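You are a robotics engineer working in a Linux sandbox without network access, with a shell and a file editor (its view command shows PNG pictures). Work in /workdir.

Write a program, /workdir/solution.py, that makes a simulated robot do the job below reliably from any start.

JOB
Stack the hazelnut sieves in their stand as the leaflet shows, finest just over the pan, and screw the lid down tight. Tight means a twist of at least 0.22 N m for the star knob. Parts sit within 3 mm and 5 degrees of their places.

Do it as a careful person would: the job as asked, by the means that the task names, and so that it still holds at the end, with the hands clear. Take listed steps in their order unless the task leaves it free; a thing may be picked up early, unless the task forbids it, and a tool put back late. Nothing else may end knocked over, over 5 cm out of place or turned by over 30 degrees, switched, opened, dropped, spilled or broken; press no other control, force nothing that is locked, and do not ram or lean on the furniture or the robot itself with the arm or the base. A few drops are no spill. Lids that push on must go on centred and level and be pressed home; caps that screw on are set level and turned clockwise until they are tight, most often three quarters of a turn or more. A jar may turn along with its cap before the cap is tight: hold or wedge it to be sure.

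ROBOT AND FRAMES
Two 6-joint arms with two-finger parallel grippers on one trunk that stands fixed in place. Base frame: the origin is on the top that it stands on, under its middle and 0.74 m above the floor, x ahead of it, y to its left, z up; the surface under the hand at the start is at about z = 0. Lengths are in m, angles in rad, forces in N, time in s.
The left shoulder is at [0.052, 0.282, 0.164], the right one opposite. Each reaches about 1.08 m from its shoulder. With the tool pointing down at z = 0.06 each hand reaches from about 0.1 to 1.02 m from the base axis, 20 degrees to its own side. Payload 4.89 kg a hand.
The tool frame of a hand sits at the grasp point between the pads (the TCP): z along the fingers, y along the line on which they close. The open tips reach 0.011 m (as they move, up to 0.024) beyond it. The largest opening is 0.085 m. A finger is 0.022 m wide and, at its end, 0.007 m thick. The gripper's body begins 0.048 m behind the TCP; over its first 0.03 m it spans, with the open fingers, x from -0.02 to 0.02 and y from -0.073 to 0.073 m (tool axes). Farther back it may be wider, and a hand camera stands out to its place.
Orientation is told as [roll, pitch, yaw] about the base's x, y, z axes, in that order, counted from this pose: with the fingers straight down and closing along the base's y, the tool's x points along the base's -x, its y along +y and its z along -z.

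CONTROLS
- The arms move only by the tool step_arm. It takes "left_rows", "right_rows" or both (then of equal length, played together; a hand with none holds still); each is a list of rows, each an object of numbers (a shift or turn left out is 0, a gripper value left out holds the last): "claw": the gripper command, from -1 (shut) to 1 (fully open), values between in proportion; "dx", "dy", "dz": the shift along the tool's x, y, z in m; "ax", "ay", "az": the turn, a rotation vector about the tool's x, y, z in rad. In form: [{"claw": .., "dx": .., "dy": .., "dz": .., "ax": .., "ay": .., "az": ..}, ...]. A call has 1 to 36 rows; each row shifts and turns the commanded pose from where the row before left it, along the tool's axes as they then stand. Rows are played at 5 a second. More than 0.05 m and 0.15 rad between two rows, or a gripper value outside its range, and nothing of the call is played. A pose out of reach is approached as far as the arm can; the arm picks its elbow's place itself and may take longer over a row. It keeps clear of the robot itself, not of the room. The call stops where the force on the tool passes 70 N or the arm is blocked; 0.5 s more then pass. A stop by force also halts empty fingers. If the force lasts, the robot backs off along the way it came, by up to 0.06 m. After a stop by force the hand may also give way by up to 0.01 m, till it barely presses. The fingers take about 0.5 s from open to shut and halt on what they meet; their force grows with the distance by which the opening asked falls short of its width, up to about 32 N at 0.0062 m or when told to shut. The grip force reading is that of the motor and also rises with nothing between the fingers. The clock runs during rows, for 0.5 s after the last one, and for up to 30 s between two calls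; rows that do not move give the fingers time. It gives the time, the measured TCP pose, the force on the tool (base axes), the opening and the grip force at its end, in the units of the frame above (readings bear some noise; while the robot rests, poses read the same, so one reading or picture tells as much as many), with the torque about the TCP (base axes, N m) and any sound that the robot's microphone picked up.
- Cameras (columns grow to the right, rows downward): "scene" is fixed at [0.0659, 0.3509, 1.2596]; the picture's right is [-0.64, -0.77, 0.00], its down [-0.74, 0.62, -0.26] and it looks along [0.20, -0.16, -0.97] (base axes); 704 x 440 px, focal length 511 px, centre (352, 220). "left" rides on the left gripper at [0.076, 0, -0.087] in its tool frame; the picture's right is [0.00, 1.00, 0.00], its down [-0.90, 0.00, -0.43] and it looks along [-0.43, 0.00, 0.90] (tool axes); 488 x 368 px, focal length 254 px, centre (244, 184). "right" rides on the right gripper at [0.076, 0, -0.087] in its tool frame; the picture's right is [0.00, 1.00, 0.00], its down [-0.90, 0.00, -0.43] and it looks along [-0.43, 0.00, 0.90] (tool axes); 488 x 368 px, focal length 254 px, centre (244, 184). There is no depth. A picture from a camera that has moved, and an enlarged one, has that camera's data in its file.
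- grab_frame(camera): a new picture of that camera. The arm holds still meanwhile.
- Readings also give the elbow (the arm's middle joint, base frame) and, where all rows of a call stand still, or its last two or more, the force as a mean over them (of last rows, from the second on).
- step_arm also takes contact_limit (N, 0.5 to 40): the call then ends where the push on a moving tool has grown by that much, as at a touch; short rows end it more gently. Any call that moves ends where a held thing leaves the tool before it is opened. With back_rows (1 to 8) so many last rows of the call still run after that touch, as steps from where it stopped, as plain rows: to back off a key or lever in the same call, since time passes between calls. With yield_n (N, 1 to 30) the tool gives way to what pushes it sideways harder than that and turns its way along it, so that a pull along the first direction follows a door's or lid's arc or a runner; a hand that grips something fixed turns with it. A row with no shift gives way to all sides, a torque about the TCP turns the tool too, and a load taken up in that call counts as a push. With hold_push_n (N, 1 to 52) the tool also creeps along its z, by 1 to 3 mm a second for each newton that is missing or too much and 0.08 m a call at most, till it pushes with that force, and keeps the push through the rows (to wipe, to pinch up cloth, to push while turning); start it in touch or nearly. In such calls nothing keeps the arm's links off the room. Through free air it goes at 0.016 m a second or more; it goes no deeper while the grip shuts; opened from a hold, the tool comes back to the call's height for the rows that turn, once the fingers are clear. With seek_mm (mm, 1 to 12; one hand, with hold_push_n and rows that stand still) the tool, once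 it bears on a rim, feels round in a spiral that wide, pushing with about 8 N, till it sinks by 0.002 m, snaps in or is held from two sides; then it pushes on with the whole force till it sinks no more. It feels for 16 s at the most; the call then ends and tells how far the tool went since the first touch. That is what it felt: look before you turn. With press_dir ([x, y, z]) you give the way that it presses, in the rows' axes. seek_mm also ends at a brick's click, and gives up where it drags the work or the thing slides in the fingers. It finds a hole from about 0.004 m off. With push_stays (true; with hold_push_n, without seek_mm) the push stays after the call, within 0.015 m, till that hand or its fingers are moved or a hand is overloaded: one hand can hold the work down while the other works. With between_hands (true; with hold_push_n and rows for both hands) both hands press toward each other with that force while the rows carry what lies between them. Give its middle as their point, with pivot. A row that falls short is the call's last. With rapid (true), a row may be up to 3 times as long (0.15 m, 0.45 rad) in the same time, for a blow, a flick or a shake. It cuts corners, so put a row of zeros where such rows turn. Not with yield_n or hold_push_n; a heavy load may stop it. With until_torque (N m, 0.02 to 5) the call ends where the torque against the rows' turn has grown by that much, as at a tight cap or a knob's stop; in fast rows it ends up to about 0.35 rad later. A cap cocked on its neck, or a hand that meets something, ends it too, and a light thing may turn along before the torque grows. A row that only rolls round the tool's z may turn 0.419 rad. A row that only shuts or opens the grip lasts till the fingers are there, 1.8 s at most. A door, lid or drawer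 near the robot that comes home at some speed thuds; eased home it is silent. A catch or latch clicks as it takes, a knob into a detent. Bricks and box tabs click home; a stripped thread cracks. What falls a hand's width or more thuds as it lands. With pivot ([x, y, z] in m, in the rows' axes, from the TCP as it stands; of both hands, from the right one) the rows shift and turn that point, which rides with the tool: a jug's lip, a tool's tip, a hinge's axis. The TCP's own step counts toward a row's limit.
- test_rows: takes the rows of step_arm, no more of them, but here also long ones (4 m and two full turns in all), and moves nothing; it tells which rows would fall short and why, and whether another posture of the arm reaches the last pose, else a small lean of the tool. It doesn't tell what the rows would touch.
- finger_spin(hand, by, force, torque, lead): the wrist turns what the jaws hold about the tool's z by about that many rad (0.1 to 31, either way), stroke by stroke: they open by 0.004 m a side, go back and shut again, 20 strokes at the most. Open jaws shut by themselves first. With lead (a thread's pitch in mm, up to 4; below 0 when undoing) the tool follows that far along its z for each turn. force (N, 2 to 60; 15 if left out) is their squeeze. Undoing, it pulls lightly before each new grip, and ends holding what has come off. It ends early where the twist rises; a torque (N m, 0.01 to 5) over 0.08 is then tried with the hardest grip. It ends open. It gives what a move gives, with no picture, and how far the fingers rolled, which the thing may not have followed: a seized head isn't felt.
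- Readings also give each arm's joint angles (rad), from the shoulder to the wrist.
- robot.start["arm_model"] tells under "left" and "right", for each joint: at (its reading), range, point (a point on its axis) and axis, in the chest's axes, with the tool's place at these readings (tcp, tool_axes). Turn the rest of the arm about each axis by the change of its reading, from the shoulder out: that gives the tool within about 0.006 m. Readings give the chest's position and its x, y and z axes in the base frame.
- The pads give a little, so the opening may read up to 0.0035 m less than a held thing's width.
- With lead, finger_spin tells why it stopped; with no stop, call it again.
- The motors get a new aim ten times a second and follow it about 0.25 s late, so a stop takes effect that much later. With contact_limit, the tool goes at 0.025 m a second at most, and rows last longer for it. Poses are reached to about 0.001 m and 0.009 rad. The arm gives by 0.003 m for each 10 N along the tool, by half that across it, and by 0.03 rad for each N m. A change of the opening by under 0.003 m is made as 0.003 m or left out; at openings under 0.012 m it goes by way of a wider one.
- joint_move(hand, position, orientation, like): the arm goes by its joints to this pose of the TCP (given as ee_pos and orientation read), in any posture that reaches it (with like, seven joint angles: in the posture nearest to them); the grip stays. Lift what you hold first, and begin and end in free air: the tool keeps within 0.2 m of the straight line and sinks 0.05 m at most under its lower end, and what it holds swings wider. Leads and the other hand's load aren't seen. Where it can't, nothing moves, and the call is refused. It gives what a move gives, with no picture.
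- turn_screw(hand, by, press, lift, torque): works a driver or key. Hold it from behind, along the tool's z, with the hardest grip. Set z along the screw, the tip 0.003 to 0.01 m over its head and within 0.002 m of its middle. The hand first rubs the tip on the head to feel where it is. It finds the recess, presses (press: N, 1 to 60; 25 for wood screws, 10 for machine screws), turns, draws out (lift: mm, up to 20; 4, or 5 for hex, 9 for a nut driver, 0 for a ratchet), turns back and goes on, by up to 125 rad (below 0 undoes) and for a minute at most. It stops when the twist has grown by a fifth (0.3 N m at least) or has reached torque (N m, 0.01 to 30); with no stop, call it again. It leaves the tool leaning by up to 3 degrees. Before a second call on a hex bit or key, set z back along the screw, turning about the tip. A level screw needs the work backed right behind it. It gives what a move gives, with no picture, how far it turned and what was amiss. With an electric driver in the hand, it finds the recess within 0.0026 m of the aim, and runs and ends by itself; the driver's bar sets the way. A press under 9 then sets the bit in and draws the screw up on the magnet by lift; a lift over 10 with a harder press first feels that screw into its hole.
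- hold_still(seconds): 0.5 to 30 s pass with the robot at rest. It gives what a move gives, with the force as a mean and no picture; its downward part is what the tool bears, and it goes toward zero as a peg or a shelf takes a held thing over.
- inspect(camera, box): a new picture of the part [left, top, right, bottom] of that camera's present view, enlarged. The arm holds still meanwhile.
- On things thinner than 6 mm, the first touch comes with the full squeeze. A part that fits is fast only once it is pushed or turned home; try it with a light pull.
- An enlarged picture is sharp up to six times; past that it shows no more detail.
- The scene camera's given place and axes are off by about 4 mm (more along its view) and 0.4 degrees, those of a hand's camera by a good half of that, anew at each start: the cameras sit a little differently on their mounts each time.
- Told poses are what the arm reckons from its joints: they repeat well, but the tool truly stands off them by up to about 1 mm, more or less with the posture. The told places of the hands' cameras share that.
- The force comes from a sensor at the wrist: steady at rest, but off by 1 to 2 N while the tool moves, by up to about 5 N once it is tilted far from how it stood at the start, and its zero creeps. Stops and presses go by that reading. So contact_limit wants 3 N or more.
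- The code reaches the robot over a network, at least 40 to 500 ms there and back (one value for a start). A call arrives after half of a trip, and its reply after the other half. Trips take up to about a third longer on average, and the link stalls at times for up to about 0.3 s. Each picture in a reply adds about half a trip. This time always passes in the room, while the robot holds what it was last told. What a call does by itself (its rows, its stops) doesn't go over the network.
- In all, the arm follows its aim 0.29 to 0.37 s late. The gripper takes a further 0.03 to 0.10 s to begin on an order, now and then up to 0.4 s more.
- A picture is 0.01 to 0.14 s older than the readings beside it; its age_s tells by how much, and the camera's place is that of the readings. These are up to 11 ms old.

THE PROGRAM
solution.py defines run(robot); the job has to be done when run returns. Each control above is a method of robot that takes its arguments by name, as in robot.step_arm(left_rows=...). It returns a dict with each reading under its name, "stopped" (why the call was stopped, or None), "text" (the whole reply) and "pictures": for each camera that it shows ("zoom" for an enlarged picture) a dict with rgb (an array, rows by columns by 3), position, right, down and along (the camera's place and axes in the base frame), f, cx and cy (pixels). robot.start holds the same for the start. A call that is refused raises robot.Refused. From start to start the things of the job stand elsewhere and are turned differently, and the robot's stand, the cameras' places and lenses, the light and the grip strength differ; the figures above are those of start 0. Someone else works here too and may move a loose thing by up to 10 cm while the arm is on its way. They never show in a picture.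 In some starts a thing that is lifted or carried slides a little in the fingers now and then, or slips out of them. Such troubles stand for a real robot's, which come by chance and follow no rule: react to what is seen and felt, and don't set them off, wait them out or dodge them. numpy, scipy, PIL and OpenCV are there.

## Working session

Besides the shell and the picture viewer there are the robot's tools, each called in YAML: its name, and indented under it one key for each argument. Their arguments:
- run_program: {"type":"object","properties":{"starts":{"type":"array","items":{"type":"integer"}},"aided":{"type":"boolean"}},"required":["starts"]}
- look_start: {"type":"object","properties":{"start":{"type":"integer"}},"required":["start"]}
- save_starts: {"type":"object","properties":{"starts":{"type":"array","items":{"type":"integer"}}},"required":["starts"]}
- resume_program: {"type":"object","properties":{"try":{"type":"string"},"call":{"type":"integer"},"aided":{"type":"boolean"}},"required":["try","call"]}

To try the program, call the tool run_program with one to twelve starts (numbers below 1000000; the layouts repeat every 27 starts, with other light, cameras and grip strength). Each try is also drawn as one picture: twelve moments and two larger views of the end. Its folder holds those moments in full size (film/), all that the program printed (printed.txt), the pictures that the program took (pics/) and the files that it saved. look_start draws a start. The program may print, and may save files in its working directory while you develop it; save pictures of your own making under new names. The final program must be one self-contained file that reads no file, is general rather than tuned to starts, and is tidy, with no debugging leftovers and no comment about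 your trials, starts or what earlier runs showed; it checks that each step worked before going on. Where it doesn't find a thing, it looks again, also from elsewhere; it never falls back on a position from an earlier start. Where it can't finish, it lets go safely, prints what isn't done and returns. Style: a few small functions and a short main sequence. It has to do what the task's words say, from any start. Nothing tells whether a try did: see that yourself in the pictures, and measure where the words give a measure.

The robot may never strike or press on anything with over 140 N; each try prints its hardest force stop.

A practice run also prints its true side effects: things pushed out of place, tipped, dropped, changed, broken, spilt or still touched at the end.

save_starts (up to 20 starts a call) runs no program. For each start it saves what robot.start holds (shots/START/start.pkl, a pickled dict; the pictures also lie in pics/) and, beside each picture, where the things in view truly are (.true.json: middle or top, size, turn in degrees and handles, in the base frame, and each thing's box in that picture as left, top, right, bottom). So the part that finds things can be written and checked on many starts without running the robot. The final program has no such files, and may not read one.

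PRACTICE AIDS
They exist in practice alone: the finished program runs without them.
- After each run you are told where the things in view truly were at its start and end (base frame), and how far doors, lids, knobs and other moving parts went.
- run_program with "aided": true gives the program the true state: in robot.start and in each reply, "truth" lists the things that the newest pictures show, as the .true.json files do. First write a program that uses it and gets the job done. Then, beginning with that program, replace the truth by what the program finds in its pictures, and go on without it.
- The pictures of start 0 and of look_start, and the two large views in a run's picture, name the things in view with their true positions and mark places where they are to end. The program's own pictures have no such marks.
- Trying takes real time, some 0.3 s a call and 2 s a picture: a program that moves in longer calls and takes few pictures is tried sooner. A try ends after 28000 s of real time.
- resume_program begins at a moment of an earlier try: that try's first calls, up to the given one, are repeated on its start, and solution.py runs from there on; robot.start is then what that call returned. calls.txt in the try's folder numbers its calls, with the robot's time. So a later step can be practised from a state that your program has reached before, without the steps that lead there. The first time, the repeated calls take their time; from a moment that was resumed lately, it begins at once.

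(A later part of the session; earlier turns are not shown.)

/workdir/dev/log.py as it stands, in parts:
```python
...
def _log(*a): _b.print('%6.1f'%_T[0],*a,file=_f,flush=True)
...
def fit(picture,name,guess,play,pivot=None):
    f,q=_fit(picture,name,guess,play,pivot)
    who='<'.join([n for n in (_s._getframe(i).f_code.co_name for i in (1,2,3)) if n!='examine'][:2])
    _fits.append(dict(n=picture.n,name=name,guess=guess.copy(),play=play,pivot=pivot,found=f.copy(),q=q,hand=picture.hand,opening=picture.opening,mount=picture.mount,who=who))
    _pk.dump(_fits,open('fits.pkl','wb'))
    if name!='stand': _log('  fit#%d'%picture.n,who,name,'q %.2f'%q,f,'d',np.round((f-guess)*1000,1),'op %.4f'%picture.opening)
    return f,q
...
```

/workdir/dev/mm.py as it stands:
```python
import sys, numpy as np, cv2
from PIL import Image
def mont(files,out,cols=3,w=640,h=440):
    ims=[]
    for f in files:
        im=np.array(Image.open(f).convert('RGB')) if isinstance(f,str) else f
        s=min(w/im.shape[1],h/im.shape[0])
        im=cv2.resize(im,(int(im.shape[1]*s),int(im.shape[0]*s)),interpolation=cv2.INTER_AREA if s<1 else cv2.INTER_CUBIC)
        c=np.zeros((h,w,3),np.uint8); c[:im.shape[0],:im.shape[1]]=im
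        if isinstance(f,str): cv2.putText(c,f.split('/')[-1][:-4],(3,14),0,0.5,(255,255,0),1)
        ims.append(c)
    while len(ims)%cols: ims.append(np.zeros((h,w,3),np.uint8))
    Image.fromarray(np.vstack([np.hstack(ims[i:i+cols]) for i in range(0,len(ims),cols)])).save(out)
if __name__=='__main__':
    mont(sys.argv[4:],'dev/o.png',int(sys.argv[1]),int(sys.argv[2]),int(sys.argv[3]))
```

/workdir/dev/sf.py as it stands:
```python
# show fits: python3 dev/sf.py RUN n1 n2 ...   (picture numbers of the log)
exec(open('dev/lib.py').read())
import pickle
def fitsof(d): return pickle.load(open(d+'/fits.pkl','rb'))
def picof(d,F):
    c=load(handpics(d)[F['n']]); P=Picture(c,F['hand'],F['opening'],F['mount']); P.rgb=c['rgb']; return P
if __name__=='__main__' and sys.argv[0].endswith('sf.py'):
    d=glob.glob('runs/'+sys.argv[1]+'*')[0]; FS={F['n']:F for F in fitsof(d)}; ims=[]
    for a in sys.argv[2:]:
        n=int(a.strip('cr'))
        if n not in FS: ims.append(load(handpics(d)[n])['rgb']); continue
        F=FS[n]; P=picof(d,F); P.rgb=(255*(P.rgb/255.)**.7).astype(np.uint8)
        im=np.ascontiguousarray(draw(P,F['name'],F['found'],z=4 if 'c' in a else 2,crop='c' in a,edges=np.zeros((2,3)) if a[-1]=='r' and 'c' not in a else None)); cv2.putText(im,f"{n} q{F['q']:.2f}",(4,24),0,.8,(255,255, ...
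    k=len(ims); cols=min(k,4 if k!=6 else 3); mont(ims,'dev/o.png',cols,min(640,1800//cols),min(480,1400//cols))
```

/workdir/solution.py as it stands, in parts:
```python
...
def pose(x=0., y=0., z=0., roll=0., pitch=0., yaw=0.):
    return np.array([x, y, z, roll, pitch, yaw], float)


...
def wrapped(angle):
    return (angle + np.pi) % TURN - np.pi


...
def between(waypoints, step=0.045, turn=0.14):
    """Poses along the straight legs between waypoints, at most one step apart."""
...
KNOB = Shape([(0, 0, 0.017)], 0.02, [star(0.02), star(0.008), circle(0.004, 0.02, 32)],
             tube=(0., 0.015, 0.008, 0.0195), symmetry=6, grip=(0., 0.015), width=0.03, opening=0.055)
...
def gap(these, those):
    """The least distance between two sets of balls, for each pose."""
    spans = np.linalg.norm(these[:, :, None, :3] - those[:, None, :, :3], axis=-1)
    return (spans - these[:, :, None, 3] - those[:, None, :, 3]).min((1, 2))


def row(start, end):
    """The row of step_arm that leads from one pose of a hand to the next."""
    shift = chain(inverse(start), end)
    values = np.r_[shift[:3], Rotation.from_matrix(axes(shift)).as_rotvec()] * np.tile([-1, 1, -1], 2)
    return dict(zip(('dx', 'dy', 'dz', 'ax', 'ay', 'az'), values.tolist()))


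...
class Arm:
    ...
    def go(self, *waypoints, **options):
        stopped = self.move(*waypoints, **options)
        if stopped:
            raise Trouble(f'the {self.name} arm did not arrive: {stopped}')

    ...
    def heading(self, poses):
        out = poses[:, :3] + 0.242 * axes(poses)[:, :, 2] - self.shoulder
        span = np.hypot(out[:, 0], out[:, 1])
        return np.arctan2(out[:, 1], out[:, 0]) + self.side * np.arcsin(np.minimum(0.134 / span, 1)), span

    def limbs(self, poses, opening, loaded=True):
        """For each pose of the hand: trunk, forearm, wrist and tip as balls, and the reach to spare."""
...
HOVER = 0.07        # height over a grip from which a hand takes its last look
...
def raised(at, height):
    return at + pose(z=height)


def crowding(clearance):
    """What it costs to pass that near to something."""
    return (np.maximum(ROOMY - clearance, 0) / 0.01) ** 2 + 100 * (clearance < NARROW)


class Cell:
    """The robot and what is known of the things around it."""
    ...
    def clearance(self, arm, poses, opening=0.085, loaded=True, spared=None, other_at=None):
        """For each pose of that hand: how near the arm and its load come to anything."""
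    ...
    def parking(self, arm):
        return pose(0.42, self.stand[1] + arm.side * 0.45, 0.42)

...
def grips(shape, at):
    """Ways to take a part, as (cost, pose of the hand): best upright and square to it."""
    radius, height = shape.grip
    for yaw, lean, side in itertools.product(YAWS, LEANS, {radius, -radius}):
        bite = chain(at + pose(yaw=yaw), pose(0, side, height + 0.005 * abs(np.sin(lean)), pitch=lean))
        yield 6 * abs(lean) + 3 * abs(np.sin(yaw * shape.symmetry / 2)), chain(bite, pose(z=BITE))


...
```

run_program:
  starts: [56,57,58,60,63,67]

```text
start 56: the program ran to its end; ended at 769 s after 238 calls; force stops 0; side effects: none; picture: runs/023_start56/film.png
truly, at the start (base frame, m): sieve pan middle [0.411, -0.39, 0.02], turned -28.0 degrees; red sieve middle [0.476, -0.195, 0.02], turned 134.0 degrees; yellow sieve middle [0.411, 0.426, 0.02], turned -166.0 degrees; green sieve middle [0.206, -0.349, 0.02], turned 62.0 degrees; blue sieve middle [0.13, 0.121, 0.02], turned 144.0 degrees; sieve lid middle [0.409, 0.221, 0.019], turned 94.0 degrees; star knob middle [0.204, -0.142, 0.01], turned 22.0 degrees; star knob middle [0.26, -0.519, 0.01], turned -146.0 degrees; leaflet middle [0.661, 0.3, 0.133], turned -91.0 degrees
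truly, at the end (base frame, m): sieve pan middle [0.329, -0.03, 0.05], turned 47.0 degrees; red sieve middle [0.33, -0.029, 0.082], turned 179.0 degrees; yellow sieve middle [0.33, -0.03, 0.114], turned 58.0 degrees; green sieve middle [0.33, -0.03, 0.146], turned 77.0 degrees; blue sieve middle [0.33, -0.03, 0.178], turned 114.0 degrees; sieve lid middle [0.33, -0.03, 0.209], turned 90.0 degrees; star knob middle [0.33, 0.048, 0.216], turned 13.0 degrees; star knob middle [0.33, -0.108, 0.216], turned -105.0 degrees; leaflet middle [0.661, 0.3, 0.133], turned -91.0 degrees
Done.

start 57: the program ran to its end; ended at 799 s after 268 calls; force stops 0; side effects: none; picture: runs/023_start57/film.png
truly, at the start (base frame, m): sieve pan middle [0.417, -0.563, 0.02], turned -7.0 degrees; red sieve middle [0.651, -0.251, 0.02], turned 111.0 degrees; yellow sieve middle [0.242, 0.289, 0.02], turned -94.0 degrees; green sieve middle [0.352, -0.361, 0.02], turned -68.0 degrees; blue sieve middle [0.166, -0.07, 0.02], turned 12.0 degrees; sieve lid middle [0.488, 0.149, 0.019], turned -83.0 degrees; star knob middle [0.21, -0.432, 0.01], turned 55.0 degrees; star knob middle [0.166, -0.53, 0.01], turned -38.0 degrees
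truly, at the end (base frame, m): sieve pan middle [0.38, -0.13, 0.05], turned 100.0 degrees; red sieve middle [0.38, -0.13, 0.082], turned 158.0 degrees; yellow sieve middle [0.38, -0.131, 0.114], turned 174.0 degrees; green sieve middle [0.379, -0.131, 0.146], turned -22.0 degrees; blue sieve middle [0.379, -0.13, 0.178], turned 11.0 degrees; sieve lid middle [0.379, -0.13, 0.209], turned -90.0 degrees; star knob middle [0.38, -0.052, 0.216], turned 61.0 degrees; star knob middle [0.38, -0.208, 0.216], turned -8.0 degrees; leaflet middle [0.695, 0.2, 0.133], turned -94.0 degrees
Trouble with the yellow: no clear way for the right arm.
Trouble with the green: no clear way for the left arm.
Done.

start 58: the program ran to its end; ended at 811 s after 269 calls; force stops 0; side effects: none; picture: runs/023_start58/film.png
truly, at the start (base frame, m): sieve pan middle [0.524, -0.065, 0.02], turned -103.0 degrees; red sieve middle [0.271, -0.292, 0.02], turned 70.0 degrees; yellow sieve middle [0.406, 0.683, 0.02], turned -153.0 degrees; green sieve middle [0.235, -0.048, 0.02], turned -81.0 degrees; blue sieve middle [0.573, 0.119, 0.02], turned 53.0 degrees; sieve lid middle [0.392, 0.41, 0.019], turned 162.0 degrees; star knob middle [0.441, -0.207, 0.01], turned -50.0 degrees; leaflet middle [0.659, 0.494, 0.133], turned -86.0 degrees
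truly, at the end (base frame, m): sieve pan middle [0.38, 0.17, 0.05], turned -72.0 degrees; red sieve middle [0.38, 0.17, 0.082], turned 146.0 degrees; yellow sieve middle [0.38, 0.171, 0.114], turned 85.0 degrees; green sieve middle [0.38, 0.17, 0.146], turned -125.0 degrees; blue sieve middle [0.381, 0.17, 0.178], turned 22.0 degrees; sieve lid middle [0.405, 0.399, 0.019], turned 163.0 degrees; star knob middle [0.38, 0.248, 0.216], turned 31.0 degrees; star knob middle [0.38, 0.092, 0.216], turned -30.0 degrees; leaflet middle [0.659, 0.494, 0.133], turned -86.0 degrees
Trouble with the red: it has slipped out of the fingers.
Trouble with the lid: it has slipped out of the fingers.
Trouble with the knob: the left arm did not arrive: stopped in row 6 (left hand): the force on the tool changed by as much as was asked; the commanded pose now lies on the row's line, as far along as the tool got.
Done.

start 60: the program ran to its end; ended at 716 s after 383 calls; force stops 0; side effects: none; picture: runs/023_start60/film.png
truly, at the start (base frame, m): sieve pan middle [0.421, -0.326, 0.02], turned 4.0 degrees; red sieve middle [0.601, -0.195, 0.02], turned -99.0 degrees; yellow sieve middle [0.446, 0.473, 0.02], turned 147.0 degrees; green sieve middle [0.251, -0.114, 0.02], turned 29.0 degrees; blue sieve middle [0.188, 0.074, 0.02], turned -118.0 degrees; sieve lid middle [0.428, 0.207, 0.019], turned -175.0 degrees; star knob middle [0.171, -0.369, 0.01], turned -125.0 degrees; star knob middle [0.259, -0.286, 0.01], turned -11.0 degrees; leaflet middle [0.703, 0.271, 0.133], turned -88.0 degrees
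truly, at the end (base frame, m): sieve pan middle [0.38, 0.02, 0.05], turned 65.0 degrees; red sieve middle [0.38, 0.02, 0.082], turned -43.0 degrees; yellow sieve middle [0.379, 0.02, 0.114], turned 51.0 degrees; green sieve middle [0.38, 0.021, 0.146], turned 59.0 degrees; blue sieve middle [0.38, 0.021, 0.178], turned 139.0 degrees; sieve lid middle [0.379, 0.02, 0.209], turned -90.0 degrees; star knob middle [0.171, -0.369, 0.01], turned -125.0 degrees; star knob middle [0.38, 0.098, 0.223], turned 44.0 degrees
Trouble with the blue: it has slipped out of the fingers.
Trouble with the knob: the right arm did not arrive: it fell short.
Trouble with the knob: the right arm did not arrive: it fell short.
Trouble with the knob: the right arm did not arrive: it fell short.
Trouble with the knob: the right arm did not arrive: it fell short.
Trouble with the knob: the right arm did not arrive: it fell short.
Trouble with the knob: the right arm did not arrive: it fell short.
Trouble with the knob: the right arm did not arrive: it fell short.
Trouble with the knob: the right arm did not arrive: it fell short.
Trouble with the knob: the right arm did not arrive: it fell short.
Trouble with the knob: the right arm did not arrive: it fell short.
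Not done: the knob is not in its place.

start 63: the program ran to its end; ended at 97 s after 43 calls; force stops 0; side effects: none; picture: runs/023_start63/film.png
truly, at the start (base frame, m): sieve pan middle [0.478, -0.265, 0.02], turned -153.0 degrees; red sieve middle [0.574, -0.018, 0.02], turned -48.0 degrees; yellow sieve middle [0.272, 0.35, 0.02], turned 44.0 degrees; blue sieve middle [0.202, 0.133, 0.02], turned 116.0 degrees; sieve lid middle [0.465, 0.247, 0.019], turned -79.0 degrees; star knob middle [0.334, -0.257, 0.01], turned -15.0 degrees; star knob middle [0.226, -0.379, 0.01], turned 74.0 degrees; leaflet middle [0.687, 0.333, 0.133], turned -91.0 degrees
truly, at the end (base frame, m): sieve pan middle [0.415, -0.504, 0.032], turned -170.0 degrees; red sieve middle [0.574, -0.018, 0.02], turned -48.0 degrees; yellow sieve middle [0.272, 0.35, 0.02], turned 44.0 degrees; green sieve middle [0.181, -0.17, 0.02], turned 57.0 degrees; blue sieve middle [0.202, 0.133, 0.02], turned 116.0 degrees; sieve lid middle [0.465, 0.247, 0.019], turned -79.0 degrees; star knob middle [0.334, -0.257, 0.01], turned -15.0 degrees; star knob middle [0.226, -0.379, 0.01], turned 74.0 degrees; leaflet middle [0.687, 0.333, 0.133], turned -91.0 degrees
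Trouble with the pan: the pan is not where it was.
Not done: the pan is not where it was.
CRASH, see log

start 67: the program ran to its end; ended at 768 s after 230 calls; force stops 0; side effects: none; picture: runs/023_start67/film.png
truly, at the start (base frame, m): sieve pan middle [0.504, -0.392, 0.02], turned -72.0 degrees; red sieve middle [0.5, -0.046, 0.02], turned 47.0 degrees; yellow sieve middle [0.34, 0.486, 0.02], turned 83.0 degrees; green sieve middle [0.144, -0.024, 0.02], turned 96.0 degrees; blue sieve middle [0.193, 0.203, 0.02], turned -124.0 degrees; sieve lid middle [0.436, 0.226, 0.019], turned 73.0 degrees; star knob middle [0.055, -0.223, 0.01], turned 27.0 degrees; leaflet middle [0.645, 0.344, 0.133], turned -88.0 degrees
truly, at the end (base frame, m): sieve pan middle [0.33, 0.02, 0.05], turned 4.0 degrees; red sieve middle [0.33, 0.02, 0.082], turned 93.0 degrees; yellow sieve middle [0.33, 0.021, 0.114], turned -21.0 degrees; green sieve middle [0.329, 0.02, 0.146], turned 53.0 degrees; blue sieve middle [0.329, 0.02, 0.178], turned -140.0 degrees; sieve lid middle [0.329, 0.02, 0.209], turned 90.0 degrees; star knob middle [0.33, -0.058, 0.216], turned -42.0 degrees; star knob middle [0.33, 0.098, 0.216], turned 73.0 degrees; leaflet middle [0.645, 0.344, 0.133], turned -88.0 degrees
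Done.
```

```bash
cd /workdir; echo == 58; grep -n -A6 -B2 "LOST lid" runs/023_start58/log.txt | cut -c1-190; grep -B3 -A3 "PRINT Trouble with the knob" runs/023_start58/log.txt | cut -c1-190; echo == 63; tail -n +4 runs/023_start63/log.txt | cut -c1-190 | head -24; echo == 60;  grep -B5 -A4 "PRINT Trouble with the knob" runs/023_start60/log.txt | cut -c1-170 | head -24; echo == LOST; grep -h -B1 LOST runs/023*/log.txt | cut -c1-150
```

```text
== 58
86- 295.4   fit#59 fit<check_hold lid q 0.65 [0.3944 0.4099 0.0695 0.0009 0.0025 1.2581] d [1.5 1.4 0.5 2.9 0.5 0.1] op 0.0248
87- 295.4 choose left [ 0.3783  0.17    0.2335 -0.0029 -0.0005 -0.0042]
88: 295.4    LOST lid left [0.3928 0.4086 0.113 ] -> [0.3901 0.3501 0.3018] 16 it has slipped out of the fingers
89- 295.4 PRINT Trouble with the lid: it has slipped out of the fingers.
90- 300.5 choose left [ 0.3803  0.1695  0.234   0.      0.     -3.1477]
91- 307.6   fit#60 fit<in_place lid q 0.52 [ 0.3801  0.1693  0.1853  0.0001  0.0006 -0.0041] d [ 0.1  0.4 -4.7  0.1  0.6  0. ] op 0.0500
92- 307.6 choose left [0.264 0.186 0.028 0.    0.    0.   ]
93- 316.6   fit#61 fit<take knob q 0.69 [0.2659 0.185  0.     0.     0.     0.2555] d [  1.9  -1.    0.    0.    0.  255.5] op 0.0548
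94- 316.6 choose left [0.2659 0.185  0.028  0.     0.     0.2555]
 316.6   fit#61 fit<take knob q 0.69 [0.2659 0.185  0.     0.     0.     0.2555] d [  1.9  -1.    0.    0.    0.  255.5] op 0.0548
 316.6 choose left [0.2659 0.185  0.028  0.     0.     0.2555]
 321.2     left {'contact_limit': 5} -> [ 0.2663  0.1851  0.0824 -0.003  -0.005   0.252 ] op 0.0548 F [-0.9  0.1  1.6] stopped in row 6 (left hand): the force on the tool changed   
 321.2 PRINT Trouble with the knob: the left arm did not arrive: stopped in row 6 (left hand): the force on the tool changed by as much as was asked; the commanded pose now lies on the row's
 325.1 choose left [0.3808 0.2475 0.2415 0.     0.     1.0411]
 327.3   fit#62 fit<in_place knob q 0.35 [ 0.382   0.2474  0.215  -0.0004 -0.     -0.0893] d [  1.6   0.5   1.5  -0.4  -0.  -85.2] op 0.0548
 340.7 parts {'knob': [[0.264, 0.186, 0.0], [0.44, -0.206, 0.0]]}
== 63
  68.8 choose right [ 0.4609 -0.2055  0.036   0.      0.      0.2618]
  75.7   fit#14 fit<take pan q 0.63 [ 0.4785 -0.264   0.      0.      0.      0.    ] d [ 2.5 -2.   0.   0.   0.   0. ] op 0.0304
  75.7 choose right [ 0.4634 -0.2075  0.036   0.      0.      0.2618]
  81.7     right {'contact_limit': 5} -> [ 0.4637 -0.2078  0.0353  0.     -0.002   0.264 ] op 0.0304 F [ 0.4 -0.4 -0.2]   
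  81.7   fit#15 fit<take pan q 0.62 [ 0.4785 -0.2639  0.      0.      0.      0.    ] d [-0.   0.1  0.   0.   0.   0. ] op 0.0304
  84.2   fit#16 fit<check_hold pan q 0.35 [ 0.4781 -0.2643  0.0701 -0.0062 -0.009   0.0022] d [-0.5 -0.4  0.7 -9.6 -7.9 -0. ] op 0.0096
  84.2   fit#16 fit<check_hold pan q 0.48 [ 0.4765 -0.2585  0.0427  0.1916  0.0697  0.0071] d [ -2.    5.5 -26.8 188.2  70.8   4.9] op 0.0096
  84.2 choose right [ 0.3237  0.052   0.0811 -0.2    -0.0197  1.0513]
  89.0   fit#17 fit<check_hold pan q 0.37 [0.3772 0.0182 0.2621 0.0006 0.0814 0.7677] d [ -2.7  -2.9  -1.2   0.6  77.6 -15.5] op 0.0023
  89.0   fit#17 fit<check_hold pan q 0.37 [0.3772 0.0182 0.2621 0.0002 0.081  0.7678] d [ -2.7  -2.9  -1.2   0.2  77.2 -15.5] op 0.0023
  89.0 PRINT Trouble with the pan: the pan is not where it was.
  91.5 choose right [ 0.4612 -0.2022  0.0511 -0.2    -0.0197  0.2658]
  93.7   fit#18 fit<check_hold pan q 0.33 [ 0.4746 -0.2649  0.2628  0.0045  0.072  -0.0175] d [ -3.9  -0.2  -1.2   0.5  75.4 -14.7] op 0.0023
  93.7   fit#18 fit<check_hold pan q 0.34 [ 0.4736 -0.2657  0.2636 -0.0175  0.1074 -0.0266] d [ -4.9  -1.   -0.4 -21.5 110.8 -23.9] op 0.0023
  93.7 PRINT Not done: the pan is not where it was.
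  93.7    LOST pan right [ 0.4612 -0.2031  0.3152] -> [ 0.4193 -0.4293  0.4199] 6 it has slipped out of the fingers
  93.7 Traceback (most recent call last):
  File "solution.py", line 855, in run
    try: _run(robot)
         ~~~~^^^^^^^
  File "solution.py", line 812, in run
    cell.park(arm)
    ~~~~~~~~~^^^^^
  File "solution.py", line 535, in park
== 60
 302.5   fit#62 fit<in_place lid q 0.63 [ 0.3796  0.0199  0.1897 -0.0001 -0.0181  0.0008] d [ -0.8   0.1  -0.3  -0.1 -18.1   0. ] op 0.0504
 302.5 choose right [ 0.1732 -0.3648  0.0286  0.     -0.6    -2.3562]
 313.9   fit#63 fit<take knob q 0.75 [ 0.1713 -0.3685  0.      0.      0.     -0.0486] d [  3.3   1.5   0.    0.    0.  -48.6] op 0.0548
 313.9 choose right [ 0.1753 -0.3623  0.0286  0.     -0.6    -2.143 ]
 318.7     right {'contact_limit': 5} -> [ 0.1775 -0.3607  0.0851  0.004  -0.603  -2.145 ] op 0.0548 F [-0.3  2.1  0.2]   
 318.7 PRINT Trouble with the knob: the right arm did not arrive: it fell short.
 322.1 choose left [ 0.3797  0.0979  0.2415  0.      0.     -1.0456]
 330.3   fit#64 fit<in_place knob q 0.46 [ 0.3796  0.0996  0.2071 -0.0001 -0.0011 -0.1798] d [  -0.6    1.8   -6.4   -0.1   -1.1 -180.6] op 0.0552
 344.4 parts {'knob': [[0.168, -0.37, 0.0], [0.26, -0.286, 0.0]]}
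 344.4 choose right [ 0.1717 -0.3636  0.0286  0.      0.6     1.0472]
 352.1   fit#69 fit<take knob q 0.72 [ 0.1708 -0.3687  0.      0.      0.     -0.0727] d [  2.8   1.3   0.    0.    0.  -72.7] op 0.0548
 352.1 choose right [ 0.1749 -0.3626  0.0286  0.      0.6     0.9745]
 356.2     right {'contact_limit': 5} -> [ 0.1748 -0.3634  0.0879  0.      0.601   0.974 ] op 0.0548 F [-0.9  1.2  1. ]   
 356.2 PRINT Trouble with the knob: the right arm did not arrive: it fell short.
 359.3 choose left [ 0.3797  0.0979  0.2415  0.      0.     -1.0456]
 367.6   fit#70 fit<in_place knob q 0.49 [ 0.3773  0.1028  0.2132 -0.0006  0.     -0.3367] d [  -2.9    5.    -0.3   -0.6    0.  -337.5] op 0.0552
 383.0 parts {'knob': [[0.168, -0.37, 0.0], [0.26, -0.286, 0.0]]}
 383.0 choose right [ 0.1751 -0.3681  0.0286  0.     -0.6    -2.8798]
 391.8 PRINT Trouble with the knob: the right arm did not arrive: it fell short.
 394.9 choose left [ 0.3797  0.0979  0.2415  0.      0.     -1.0456]
 404.1   fit#75 fit<in_place knob q 0.50 [ 0.3777  0.1027  0.2127 -0.0005  0.0001 -0.3716] d [  -2.5    4.8   -0.8   -0.5    0.1 -372.4] op 0.0552
 422.8 parts {'knob': [[0.168, -0.37, 0.0], [0.256, -0.286, 0.0]]}
 422.8 choose right [ 0.1717 -0.3636  0.0286  0.      0.6     1.0472]
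 430.4   fit#80 fit<take knob q 0.72 [ 0.171  -0.3688  0.      0.      0.     -0.0891] d [  3.    1.2   0.    0.    0.  -89.1] op 0.0552
== LOST
 120.0 choose right [ 0.3237  0.1837  0.098  -0.0001  0.0046  1.3029]
 120.0    LOST red right [ 0.3134 -0.2516  0.1056] -> [ 0.4261 -0.1752  0.2374] 24 it has slipped out of the fingers
--
 295.4 choose left [ 0.3783  0.17    0.2335 -0.0029 -0.0005 -0.0042]
 295.4    LOST lid left [0.3928 0.4086 0.113 ] -> [0.3901 0.3501 0.3018] 16 it has slipped out of the fingers
--
 217.1 choose left [ 0.421   0.0617  0.1938  0.0062  0.0072 -0.7846]
 217.1    LOST blue left [0.2297 0.115  0.1051] -> [0.3415 0.0846 0.3   ] 12 it has slipped out of the fingers
--
  93.7 PRINT Not done: the pan is not where it was.
  93.7    LOST pan right [ 0.4612 -0.2031  0.3152] -> [ 0.4193 -0.4293  0.4199] 6 it has slipped out of the fingers
```

```bash
cd /workdir && grep -h "'by'" runs/023_start56/log.txt | cut -c1-30,95-260; grep -h "in_place" runs/023*/log.txt | awk '{print $4,$6}' | sort | tr '\n' ';'; echo; grep -h "check_hold" runs/023*/log.txt | awk '{print $4,$6}' | sort | uniq -c | awk '{printf "%s %s x%s; ",$2,$3,$1}'
```

```text
 412.6     right {'hand': 'rig 0.33    0.0485  0.2383 -0.01    0.002  -1.635 ] op 0.0507 F [-0.2  0.5 -0.4]   14.992
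 473.0     right {'hand': 'rig 0.3299 -0.1079  0.2384  0.003   0.005  -1.916 ] op 0.0484 F [ 0.2  1.1 -0.3]   14.992
 534.1     right {'hand': 'rig 0.3301  0.0483  0.2369 -0.014  -0.009  -1.639 ] op 0.0504 F [-1.1  1.1 -0.1]   14.992
 595.3     right {'hand': 'rig 0.3299 -0.1083  0.2348  0.005   0.     -1.909 ] op 0.0473 F [ 0.1  0.9 -1.2]   14.992
 620.0     right {'hand': 'rig0.33    0.0478  0.2346  0.007   0.     -0.12  ] op 0.0493 F [ 0.3  0.2 -0.6]   3.002
 641.6     right {'hand': 'rig0.3291 -0.1076  0.2354  0.003   0.002  -0.382 ] op 0.0484 F [-0.1  0.8 -0.4]   3.002
 663.8     right {'hand': 'rig0.3297  0.0479  0.2345  0.004   0.004  -0.11  ] op 0.0507 F [-0.1  1.3 -1. ]   3.002
 684.9     right {'hand': 'rig0.33   -0.1078  0.2351 -0.004   0.004  -0.384 ] op 0.0487 F [-0.3  1.3 -0.9]   3.002
 708.1     right {'hand': 'rig0.3301  0.0479  0.235  -0.002   0.005  -0.99  ] op 0.0504 F [ 0.4  1.3 -0.7] the twist at the wrist rose to the torque asked for  2.007
 730.5     right {'hand': 'rig0.3296 -0.1077  0.2356  0.     -0.004  -0.688 ] op 0.0496 F [ 0.5  0.2 -0.1] the twist at the wrist rose to the torque asked for  1.955
 748.6     right {'hand': 'rig.3293 0.0475 0.2349 0.002  0.     0.63  ] op 0.0496 F [ 0.2  0.9 -0.6] the twist at the wrist rose to the torque asked for  0.14
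 764.0     right {'hand': 'rig0.3292 -0.1085  0.2355  0.      0.004   0.504 ] op 0.0507 F [ 0.6  0.9 -0.2] the twist at the wrist rose to the torque asked for  0.0
blue 0.38;blue 0.66;blue 0.67;blue 0.69;blue 0.70;blue 0.73;green 0.38;green 0.65;green 0.66;green 0.67;green 0.68;green 0.69;knob 0.35;knob 0.40;knob 0.43;knob 0.46;knob 0.47;knob 0.49;knob 0.49;knob 0.50;knob 0.50;knob 0.51;knob 0.52;knob 0.63;knob 0.67;knob 0.67;knob 0.69;knob 0.73;knob 0.74;knob 0.74;knob 0.74;knob 0.76;lid 0.52;lid 0.63;lid 0.63;lid 0.64;lid 0.66;pan 0.66;pan 0.67;pan 0.67;pan 0.68;pan 0.68;red 0.41;red 0.64;red 0.66;red 0.66;red 0.67;red 0.73;yellow 0.40;yellow 0.63;yellow 0.65;yellow 0.66;yellow 0.66;yellow 0.69;
blue 0.60 x1; blue 0.62 x3; blue 0.63 x4; blue 0.64 x3; blue 0.65 x4; blue 0.66 x3; blue 0.67 x2; blue 0.70 x1; green 0.58 x1; green 0.60 x1; green 0.61 x3; green 0.62 x4; green 0.63 x4; green 0.64 x2; green 0.65 x2; green 0.66 x2; green 0.67 x1; green 0.68 x2; knob 0.58 x1; knob 0.60 x1; knob 0.66 x1; knob 0.67 x2; knob 0.68 x2; knob 0.69 x1; knob 0.70 x1; knob 0.71 x2; knob 0.72 x1; knob 0.73 x7; knob 0.74 x3; knob 0.75 x3; knob 0.76 x2; knob 0.77 x2; lid 0.61 x1; lid 0.63 x2; lid 0.65 x3; lid 0.67 x1; lid 0.68 x3; lid 0.69 x1; lid 0.70 x1; lid 0.71 x1; pan 0.33 x1; pan 0.34 x1; pan 0.35 x1; pan 0.37 x2; pan 0.48 x1; pan 0.55 x1; pan 0.57 x1; pan 0.58 x1; pan 0.59 x2; pan 0.60 x3; pan 0.61 x1; pan 0.63 x3; pan 0.64 x1; pan 0.65 x2; pan 0.66 x1; pan 0.67 x3; pan 0.70 x1; red 0.58 x3; red 0.59 x2; red 0.60 x1; red 0.61 x1; red 0.62 x2; red 0.63 x3; red 0.64 x3; red 0.65 x1; red 0.66 x1; red 0.67 x2; red 0.68 x1; red 0.70 x1; yellow 0.54 x1; yellow 0.58 x1; yellow 0.59 x1; yellow 0.60 x1; yellow 0.61 x2; yellow 0.62 x3; yellow 0.63 x5; yellow 0.65 x3; yellow 0.66 x2; yellow 0.67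 x1; 
```

```bash
cd /workdir && sed -i "s/\[n for n in (_s._getframe(i).f_code.co_name for i in (1,2,3)) if n!='examine'\]/[n for n in [_s._getframe(i).f_code.co_name for i in (1,2,3)] if n not in('examine','fit')]/" dev/log.py; python3 dev/sf.py 023_start63 15 16 17 18; cp dev/o.png dev/m0.png; python3 dev/sf.py 023_start58 60 61 62 63; cp dev/o.png dev/m1.png; python3 dev/mm.py 1 1800 350 dev/m0.png dev/m1.png; grep -A12 "PRINT Trouble with the knob" runs/023_start58/log.txt | cut -c1-150 | tail -9;  grep -B3 "PRINT Trouble" runs/023_start57/log.txt | cut -c1-150; grep -n "" runs/023_start60/calls.txt | awk '$2>300 && $2<320'
```

```text
 340.7 choose left [ 0.264   0.186   0.028   0.      0.     -0.5236]
 347.8   fit#67 fit<take knob q 0.68 [0.266  0.1851 0.     0.     0.     0.2452] d [  2.   -0.9   0.    0.    0.  245.2] op 0.0548
 347.8 choose left [ 0.266   0.1851  0.028   0.      0.     -0.5402]
 353.7     left {'contact_limit': 5} -> [ 0.2662  0.1845  0.0276  0.     -0.002  -0.539 ] op 0.0548 F [-0.8  0.   0.7]   
 353.7   fit#68 fit<take knob q 0.65 [0.2657 0.1851 0.     0.     0.     0.2452] d [-0.3  0.   0.   0.   0.   0. ] op 0.0548
 356.3   fit#69 fit<check_hold knob q 0.73 [0.265  0.1843 0.0699 0.0234 0.0235 0.2687] d [-1.3 -0.2  0.  24.9 24.9 22.3] op 0.0340
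 356.3 choose left [ 0.3806  0.2477  0.2415  0.0008 -0.0352 -0.288 ]
 361.2   fit#70 fit<check_hold knob q 0.76 [ 0.3805  0.2469  0.2486 -0.0034  0.0006  0.5163] d [-0.1 -0.2 -0.   1.2  1.2  0.9] op 0.0340
 366.1     left {'contact_limit': 4} -> [ 0.381   0.2476  0.2409  0.     -0.037  -0.29  ] op 0.0340 F [-0.4  0.1  0.8] stopped in row 14 (left hand): 
 136.1   fit#26 fit<check_hold red q 0.63 [ 0.3805 -0.1297  0.0612 -0.003   0.0001  0.7832] d [ 0.1  0.1  0.5 -2.  -0.1  0. ] op 0.0039
 139.9   fit#27 fit<in_place red q 0.66 [ 0.3801 -0.1298  0.0617 -0.0001 -0.0001 -0.0044] d [-0.1 -0.  -0.3 -0.1 -0.1  0. ] op 0.0300
 139.9 choose right [0.2947 0.2528 0.036  0.     0.     1.0472]
 139.9 PRINT Trouble with the yellow: no clear way for the right arm.
--
 192.6   fit#38 fit<check_hold yellow q 0.65 [ 0.3811 -0.1317  0.0938  0.0002 -0.0005 -1.5738] d [ 0.2 -0.2 -0.2 -0.9  0.7  0. ] op 0.0047
 196.0   fit#39 fit<in_place yellow q 0.63 [ 0.3808 -0.1316  0.0938  0.0007  0.0006 -0.0066] d [ 0.5 -0.3 -0.2  0.7  0.6  0. ] op 0.0300
 196.0 choose left [ 0.4105 -0.358   0.036   0.      0.     -1.5708]
 196.0 PRINT Trouble with the green: no clear way for the left arm.
166:166 301.4 s step_arm
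167:167 302.5 s step_arm
168:168 302.7 s grab_frame
169:169 306.4 s step_arm
170:170 313.9 s step_arm
171:171 314.0 s grab_frame
172:172 316.9 s step_arm
173:173 318.7 s step_arm
174:174 319.9 s step_arm
```

View /workdir/dev/o.png

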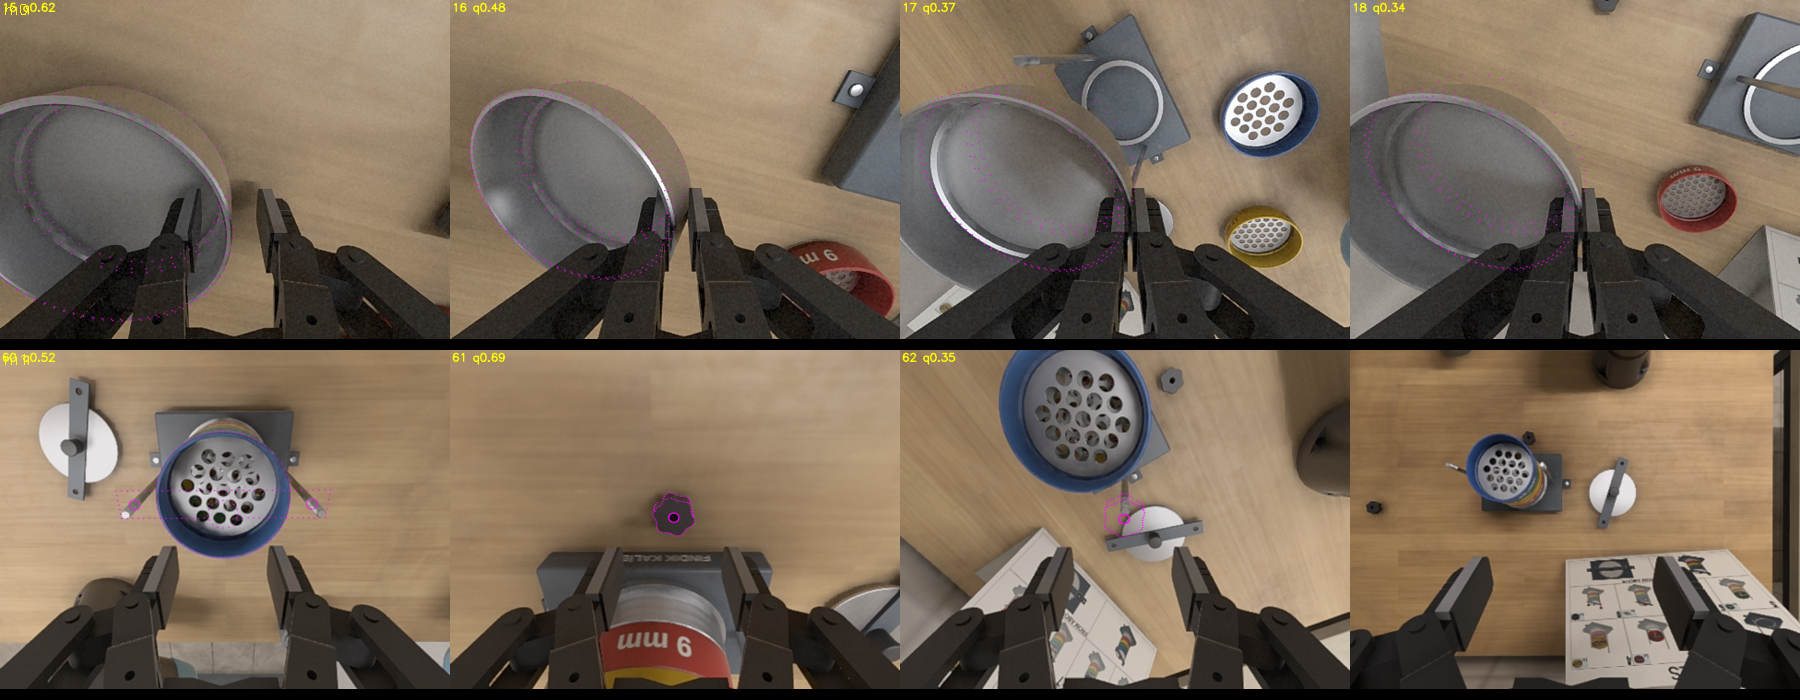

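```bash
cd /workdir && cat > dev/main_test.py <<'EOF'
def run(robot):
    cell=Cell(robot); arm=cell.arms[1]
    cell.stand=pose(.38,.02); cell.stack_top=.21; cell.walls=(.86,-.7,.8)
    at=pose(.171,-.369,yaw=-.05); cell.loose['knob']=[at,pose(.26,-.286)]
    opts=list(grips(KNOB,at))
    costs,poses=map(np.array,zip(*opts))
    swing = wrapped(poses[:, 5] - arm.heading(poses)[0]); poses[:, 5] = arm.heading(poses)[0] + swing
    room=np.min([cell.clearance(arm, raised(poses, h), .055, False, at, cell.parking(cell.arms[0])) for h in (0,HOVER)],0)
    tot=costs+crowding(room)+.2*abs(swing)
    first=True
    for i in np.argsort(tot)[:26]:
        ps=between([arm.aim,np.r_[.35,-.5,.3,poses[i][3:]],raised(poses[i],.2),raised(poses[i],HOVER),poses[i]],step=9,turn=1.)
        r=robot.test_rows(right_rows=[row(a,b) for a,b in zip(ps,ps[1:])])
        if first: _log({k:v for k,v in r.items() if k!='text'}); first=False
        _log(poses[i].round(2),'cost %.1f room %.3f'%(costs[i],room[i]),len(ps)-1,r['text'][:330].replace('\n',' | '))
EOF
cat src/*.py dev/main_test.py dev/log.py > solution.py
```

```text
(no output)
```

run_program:
  starts: [60]

```text
start 60: the program ran to its end; ended at 4 s after 26 calls; force stops 0; side effects: none; picture: runs/024_start60/film.png
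truly, at the start (base frame, m): sieve pan middle [0.421, -0.326, 0.02], turned 4.0 degrees; red sieve middle [0.601, -0.195, 0.02], turned -99.0 degrees; yellow sieve middle [0.446, 0.473, 0.02], turned 147.0 degrees; green sieve middle [0.251, -0.114, 0.02], turned 29.0 degrees; blue sieve middle [0.188, 0.074, 0.02], turned -118.0 degrees; sieve lid middle [0.428, 0.207, 0.019], turned -175.0 degrees; star knob middle [0.171, -0.369, 0.01], turned -125.0 degrees; star knob middle [0.259, -0.286, 0.01], turned -11.0 degrees; leaflet middle [0.703, 0.271, 0.133], turned -88.0 degrees
truly, at the end (base frame, m): sieve pan middle [0.421, -0.326, 0.02], turned 4.0 degrees; red sieve middle [0.601, -0.195, 0.02], turned -99.0 degrees; yellow sieve middle [0.446, 0.473, 0.02], turned 147.0 degrees; green sieve middle [0.251, -0.114, 0.02], turned 29.0 degrees; blue sieve middle [0.188, 0.074, 0.02], turned -118.0 degrees; sieve lid middle [0.428, 0.207, 0.019], turned -175.0 degrees; star knob middle [0.171, -0.369, 0.01], turned -125.0 degrees; star knob middle [0.259, -0.286, 0.01], turned -11.0 degrees; leaflet middle [0.703, 0.271, 0.133], turned -88.0 degrees
```

```bash
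cd /workdir && cut -c1-420 $(ls -d runs/* | tail -1)/log.txt
```

```text
   0.0 {'stopped': None, 'right hand would fall short': "row 5 (row 5: the arm would meet the robot's body; short by 0.054 m and 0.0 rad; no clear posture reaches the last pose from here; it does with the tool turned by [0.122, 0.175, -0.14] rad about the base axes)", 'pictures': {}}
   0.0 [ 0.17 -0.36  0.03 -0.    0.6   1.  ] cost 3.6 room 0.011 5 right hand would fall short: row 5 (row 5: the arm would meet the robot's body; short by 0.054 m and 0.0 rad; no clear posture reaches the last pose from here; it does with the tool turned by [0.122, 0.175, -0.14] rad about the base axes)
   0.0 [ 0.17 -0.36  0.03  0.   -0.6  -2.14] cost 3.6 room 0.011 6 right hand would fall short: row 6 (row 6: the arm would meet the robot's body; short by 0.054 m and 0.0 rad; no clear posture reaches the last pose from here; it does with the tool turned by [0.122, 0.175, -0.14] rad about the base axes)
   0.0 [ 0.18 -0.36  0.03  0.   -0.6  -2.41] cost 5.7 room 0.017 6 right hand would fall short: row 5, 6 (row 5: the arm would meet the robot's body; short by 0.042 m and 0.0 rad; another posture of the arm reaches the last pose)
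   0.0 [ 0.18 -0.37  0.03  0.   -0.6  -2.67] cost 6.6 room 0.015 6 right hand would fall short: row 5, 6 (row 5: the arm would meet the robot's body; short by 0.085 m and 0.0 rad; another posture of the arm reaches the last pose)
   0.0 [ 0.18 -0.36  0.03  0.    0.6   0.74] cost 5.7 room 0.008 4 right hand would fall short: row 3, 4 (row 3: the arm would meet the robot's body; short by 0.042 m and 0.0 rad; another posture of the arm reaches the last pose)
   0.0 [ 0.18 -0.37  0.03  0.   -0.6  -2.93] cost 5.7 room 0.009 6 right hand would fall short: row 5, 6 (row 5: the arm would meet the robot's body; short by 0.11 m and 0.0 rad; another posture of the arm reaches the last pose)
   0.0 [ 0.18 -0.37  0.03  0.    0.6   0.47] cost 6.6 room 0.003 4 right hand would fall short: row 3, 4 (row 3: the arm would meet the robot's body; short by 0.085 m and 0.0 rad; another posture of the arm reaches the last pose)
   0.0 [ 0.18 -0.37  0.03  0.   -0.6  -3.19] cost 3.6 room -0.002 7 right hand would fall short: row 6, 7 (row 6: the arm would meet the robot's body; short by 0.125 m and 0.0 rad; another posture of the arm reaches the last pose)
   0.0 [ 0.17 -0.36  0.03 -0.    0.6   1.26] cost 5.7 room -0.006 5 right hand would fall short: row 4, 5 (row 4: the arm would meet the robot's body; short by 0.104 m and 0.0 rad; no clear posture reaches the last pose from here)
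   0.0 [ 0.17 -0.36  0.03  0.   -0.6  -1.88] cost 5.7 room -0.006 5 right hand would fall short: row 4, 5 (row 4: the arm would meet the robot's body; short by 0.104 m and 0.0 rad; no clear posture reaches the last pose from here)
   0.0 [ 0.18 -0.37  0.03 -0.    0.6   0.21] cost 5.7 room -0.008 4 right hand would fall short: row 3, 4 (row 3: the arm would meet the robot's body; short by 0.111 m and 0.0 rad; another posture of the arm reaches the last pose)
   0.0 [ 0.18 -0.37  0.03  0.   -0.4  -2.67] cost 5.4 room -0.015 6 right hand would fall short: row 5, 6 (row 5: the arm would meet the robot's body; short by 0.12 m and 0.0 rad; no clear posture reaches the last pose from here; it does with the tool turned by [-0.244, 0.087, 0.07] rad about the base axes)
   0.0 [ 0.18 -0.37  0.03  0.   -0.4  -2.93] cost 4.5 room -0.016 6 right hand would fall short: row 5, 6 (row 5: the arm would meet the robot's body; short by 0.13 m and 0.0 rad; no clear posture reaches the last pose from here; it does with the tool turned by [-0.209, 0.14, 0.07] rad about the base axes)
   0.0 [ 0.18 -0.37  0.03  0.   -0.6  -3.45] cost 5.7 room -0.017 7 right hand would fall short: row 5, 6, 7 (row 5: the arm would meet the robot's body; short by 0.006 m and 0.0 rad; no clear posture reaches the last pose from here; it does with the tool turned by [-0.419, 0.14, 0.297] rad about the base axes)
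   0.0 [ 0.18 -0.37  0.03  0.    0.6  -0.05] cost 3.6 room -0.020 4 right hand would fall short: row 3, 4 (row 3: the arm would meet the robot's body; short by 0.125 m and 0.0 rad; no clear posture reaches the last pose from here; it does with the tool turned by [-0.209, 0.017, 0.14] rad about the base axes)
   0.0 [ 0.17 -0.37  0.03  0.    0.4   0.74] cost 4.5 room -0.021 4 right hand would fall short: row 3, 4 (row 3: the arm would meet the robot's body; short by 0.108 m and 0.0 rad; no clear posture reaches the last pose from here; it does with the tool turned by [-0.244, 0.017, 0.07] rad about the base axes)
   0.0 [ 0.17 -0.37  0.03  0.   -0.4  -2.41] cost 4.5 room -0.021 6 right hand would fall short: row 5, 6 (row 5: the arm would meet the robot's body; short by 0.108 m and 0.0 rad; no clear posture reaches the last pose from here; it does with the tool turned by [-0.244, 0.017, 0.07] rad about the base axes)
   0.0 [ 0.18 -0.37  0.03  0.   -0.4  -3.19] cost 2.4 room -0.027 7 right hand would fall short: row 5, 6, 7 (row 5: the arm would meet the robot's body; short by 0.009 m and 0.0 rad; no clear posture reaches the last pose from here; it does with the tool turned by [-0.244, 0.017, 0.105] rad about the base axes)
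   0.0 [ 0.18 -0.37  0.03  0.    0.4   0.47] cost 5.4 room -0.025 4 right hand would fall short: row 3, 4 (row 3: the arm would meet the robot's body; short by 0.12 m and 0.0 rad; no clear posture reaches the last pose from here; it does with the tool turned by [-0.244, 0.087, 0.07] rad about the base axes)
   0.0 [ 0.17 -0.36  0.03 -0.    0.4   1.  ] cost 2.4 room -0.030 5 right hand would fall short: row 4, 5 (row 4: the arm would meet the robot's body; short by 0.092 m and 0.0 rad; no clear posture reaches the last pose from here; it does with the tool turned by [-0.122, 0.489, -0.14] rad about the base axes)
   0.0 [ 0.17 -0.36  0.03  0.   -0.4  -2.14] cost 2.4 room -0.030 6 right hand would fall short: row 5, 6 (row 5: the arm would meet the robot's body; short by 0.092 m and 0.0 rad; no clear posture reaches the last pose from here; it does with the tool turned by [-0.122, 0.489, -0.14] rad about the base axes)
   0.0 [ 0.17 -0.36  0.03  0.    0.6   1.52] cost 6.6 room -0.029 5 right hand would fall short: row 4, 5 (row 4: the arm would meet the robot's body; short by 0.118 m and 0.0 rad; no clear posture reaches the last pose from here)
   0.0 [ 0.17 -0.36  0.03  0.   -0.6  -1.62] cost 6.6 room -0.029 5 right hand would fall short: row 4, 5 (row 4: the arm would meet the robot's body; short by 0.118 m and 0.0 rad; no clear posture reaches the last pose from here)
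   0.0 [ 0.18 -0.37  0.03  0.    0.6  -0.31] cost 5.7 room -0.034 4 right hand would fall short: row 2, 3, 4 (row 2: the arm would meet the robot's body; short by 0.006 m and 0.0 rad; no clear posture reaches the last pose from here; it does with the tool turned by [-0.419, 0.14, 0.297] rad about the base axes)
   0.0 [ 0.18 -0.37  0.03  0.    0.4   0.21] cost 4.5 room -0.038 4 right hand would fall short: row 3, 4 (row 3: the arm would meet the robot's body; short by 0.13 m and 0.0 rad; no clear posture reaches the last pose from here; it does with the tool turned by [-0.209, 0.14, 0.07] rad about the base axes)
   0.0 [ 0.18 -0.37  0.03  0.   -0.6  -3.72] cost 6.6 room -0.036 7 right hand would fall short: row 5, 6, 7 (row 5: the arm would meet the robot's body; short by 0.016 m and 0.0 rad; no clear posture reaches the last pose from here)
   0.0 END
```

```bash
cd /workdir && cat > dev/main_test.py <<'EOF'
import re
def run(robot):
    cell=Cell(robot); arm=cell.arms[1]; out=[]
    cell.arms[0].go(pose(.45,.55,.42))
    for bearing in (-.6,):
      u=np.array([np.cos(bearing),np.sin(bearing)])
      for lean in (0,.3,.5,.7,.9,1.1):
        for sgn in (1,-1):
            line=[]
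            for phi in np.arange(-4,5)*np.pi/6:
                yaw=bearing+phi+(0 if sgn>0 else (np.pi if phi<0 else -np.pi))
                far=pose(*(arm.shoulder[:2]+.5*u),.03,pitch=sgn*lean,yaw=yaw); near=far.copy(); near[:2]=arm.shoulder[:2]+.08*u
                ps=between([arm.aim,raised(far,.3),far,near],step=9,turn=1.)
                r=robot.test_rows(right_rows=[row(a,b) for a,b in zip(ps,ps[1:])]); t=r.get('right hand would fall short')
                if t is None: rm=.08
                elif not t.startswith('row %d '%(len(ps)-1)): rm=np.nan
                else: rm=.08+float(re.search(r'short by ([\d.]+)',t).group(1))
                pp=np.linspace(far,near,85); tr,fo,wr,tip,sp=arm.limbs(pp,.085); c=np.min([sp,gap(wr,tr)-.04,gap(tip,tr)-.018],0)
                mine=.5-.005*np.argmax(c<.004) if (c<.004).any() else .08
                line.append('%4.0f/%3.0f'%(rm*1e3,mine*1e3)); out.append((bearing,lean,sgn,phi,rm,far,t))
            _log('lean %.1f cam %s'%(lean,'up' if sgn>0 else 'dn'),' '.join(line))
    _pk.dump(out,open('reach.pkl','wb'))
EOF
cat src/*.py dev/main_test.py dev/log.py > solution.py
```

```text
(no output)
```

run_program:
  starts: [60]
  aided: true

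```text
start 60: the program ran to its end; ended at 19 s after 109 calls; force stops 0; side effects: none; picture: runs/025_start60/film.png
truly, at the start (base frame, m): sieve pan middle [0.421, -0.326, 0.02], turned 4.0 degrees; red sieve middle [0.601, -0.195, 0.02], turned -99.0 degrees; yellow sieve middle [0.446, 0.473, 0.02], turned 147.0 degrees; green sieve middle [0.251, -0.114, 0.02], turned 29.0 degrees; blue sieve middle [0.188, 0.074, 0.02], turned -118.0 degrees; sieve lid middle [0.428, 0.207, 0.019], turned -175.0 degrees; star knob middle [0.171, -0.369, 0.01], turned -125.0 degrees; star knob middle [0.259, -0.286, 0.01], turned -11.0 degrees; leaflet middle [0.703, 0.271, 0.133], turned -88.0 degrees
truly, at the end (base frame, m): sieve pan middle [0.421, -0.326, 0.02], turned 4.0 degrees; red sieve middle [0.601, -0.195, 0.02], turned -99.0 degrees; yellow sieve middle [0.446, 0.473, 0.02], turned 147.0 degrees; green sieve middle [0.251, -0.114, 0.02], turned 29.0 degrees; blue sieve middle [0.188, 0.074, 0.02], turned -118.0 degrees; sieve lid middle [0.428, 0.207, 0.019], turned -175.0 degrees; star knob middle [0.171, -0.369, 0.01], turned -125.0 degrees; star knob middle [0.259, -0.286, 0.01], turned -11.0 degrees
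```

```bash
cd /workdir && cut -c1-420 $(ls -d runs/* | tail -1)/log.txt
```

```text
   2.5 lean 0.0 cam up  248/255  248/255  248/255  248/255  248/255  248/255  248/255  248/255  248/255
   2.5 lean 0.0 cam dn  248/255  248/255  248/255  303/375  248/255  248/255  248/255  248/255  248/255
   2.5 lean 0.3 cam up  277/285  221/230  213/210  194/195  162/170  176/185  208/215  249/255  290/295
   2.5 lean 0.3 cam dn  277/285  221/230  182/190  314/410  162/170  176/185  208/215  249/255  290/295
   2.5 lean 0.5 cam up  287/295  214/225  197/200  163/170  127/145  131/140  175/180  240/245  312/310
   2.5 lean 0.5 cam dn  287/295  204/205  174/195  326/430  115/120  131/140  175/180  240/245  312/310
   2.5 lean 0.7 cam up  283/295  213/220  176/180  133/140  106/115  133/115  150/140  224/225  322/315
   2.5 lean 0.7 cam dn  283/295  200/205  183/205  338/445  106/ 90  133/115  150/140  224/225  322/315
   2.5 lean 0.9 cam up  265/280  205/215  152/155  133/115  109/ 90  134/115  150/135  200/195  310/310
   2.5 lean 0.9 cam dn  267/280  189/190  193/210  361/460  109/ 90  134/115  150/135  200/195  310/310
   2.5 lean 1.1 cam up  248/265  192/200  147/135  134/120  109/ 95  135/120  150/135  173/145  nan/300
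   2.5 lean 1.1 cam dn  248/260  171/175  210/215  384/475  109/ 95  135/120  150/135  173/145  324/300
   2.5 END
```

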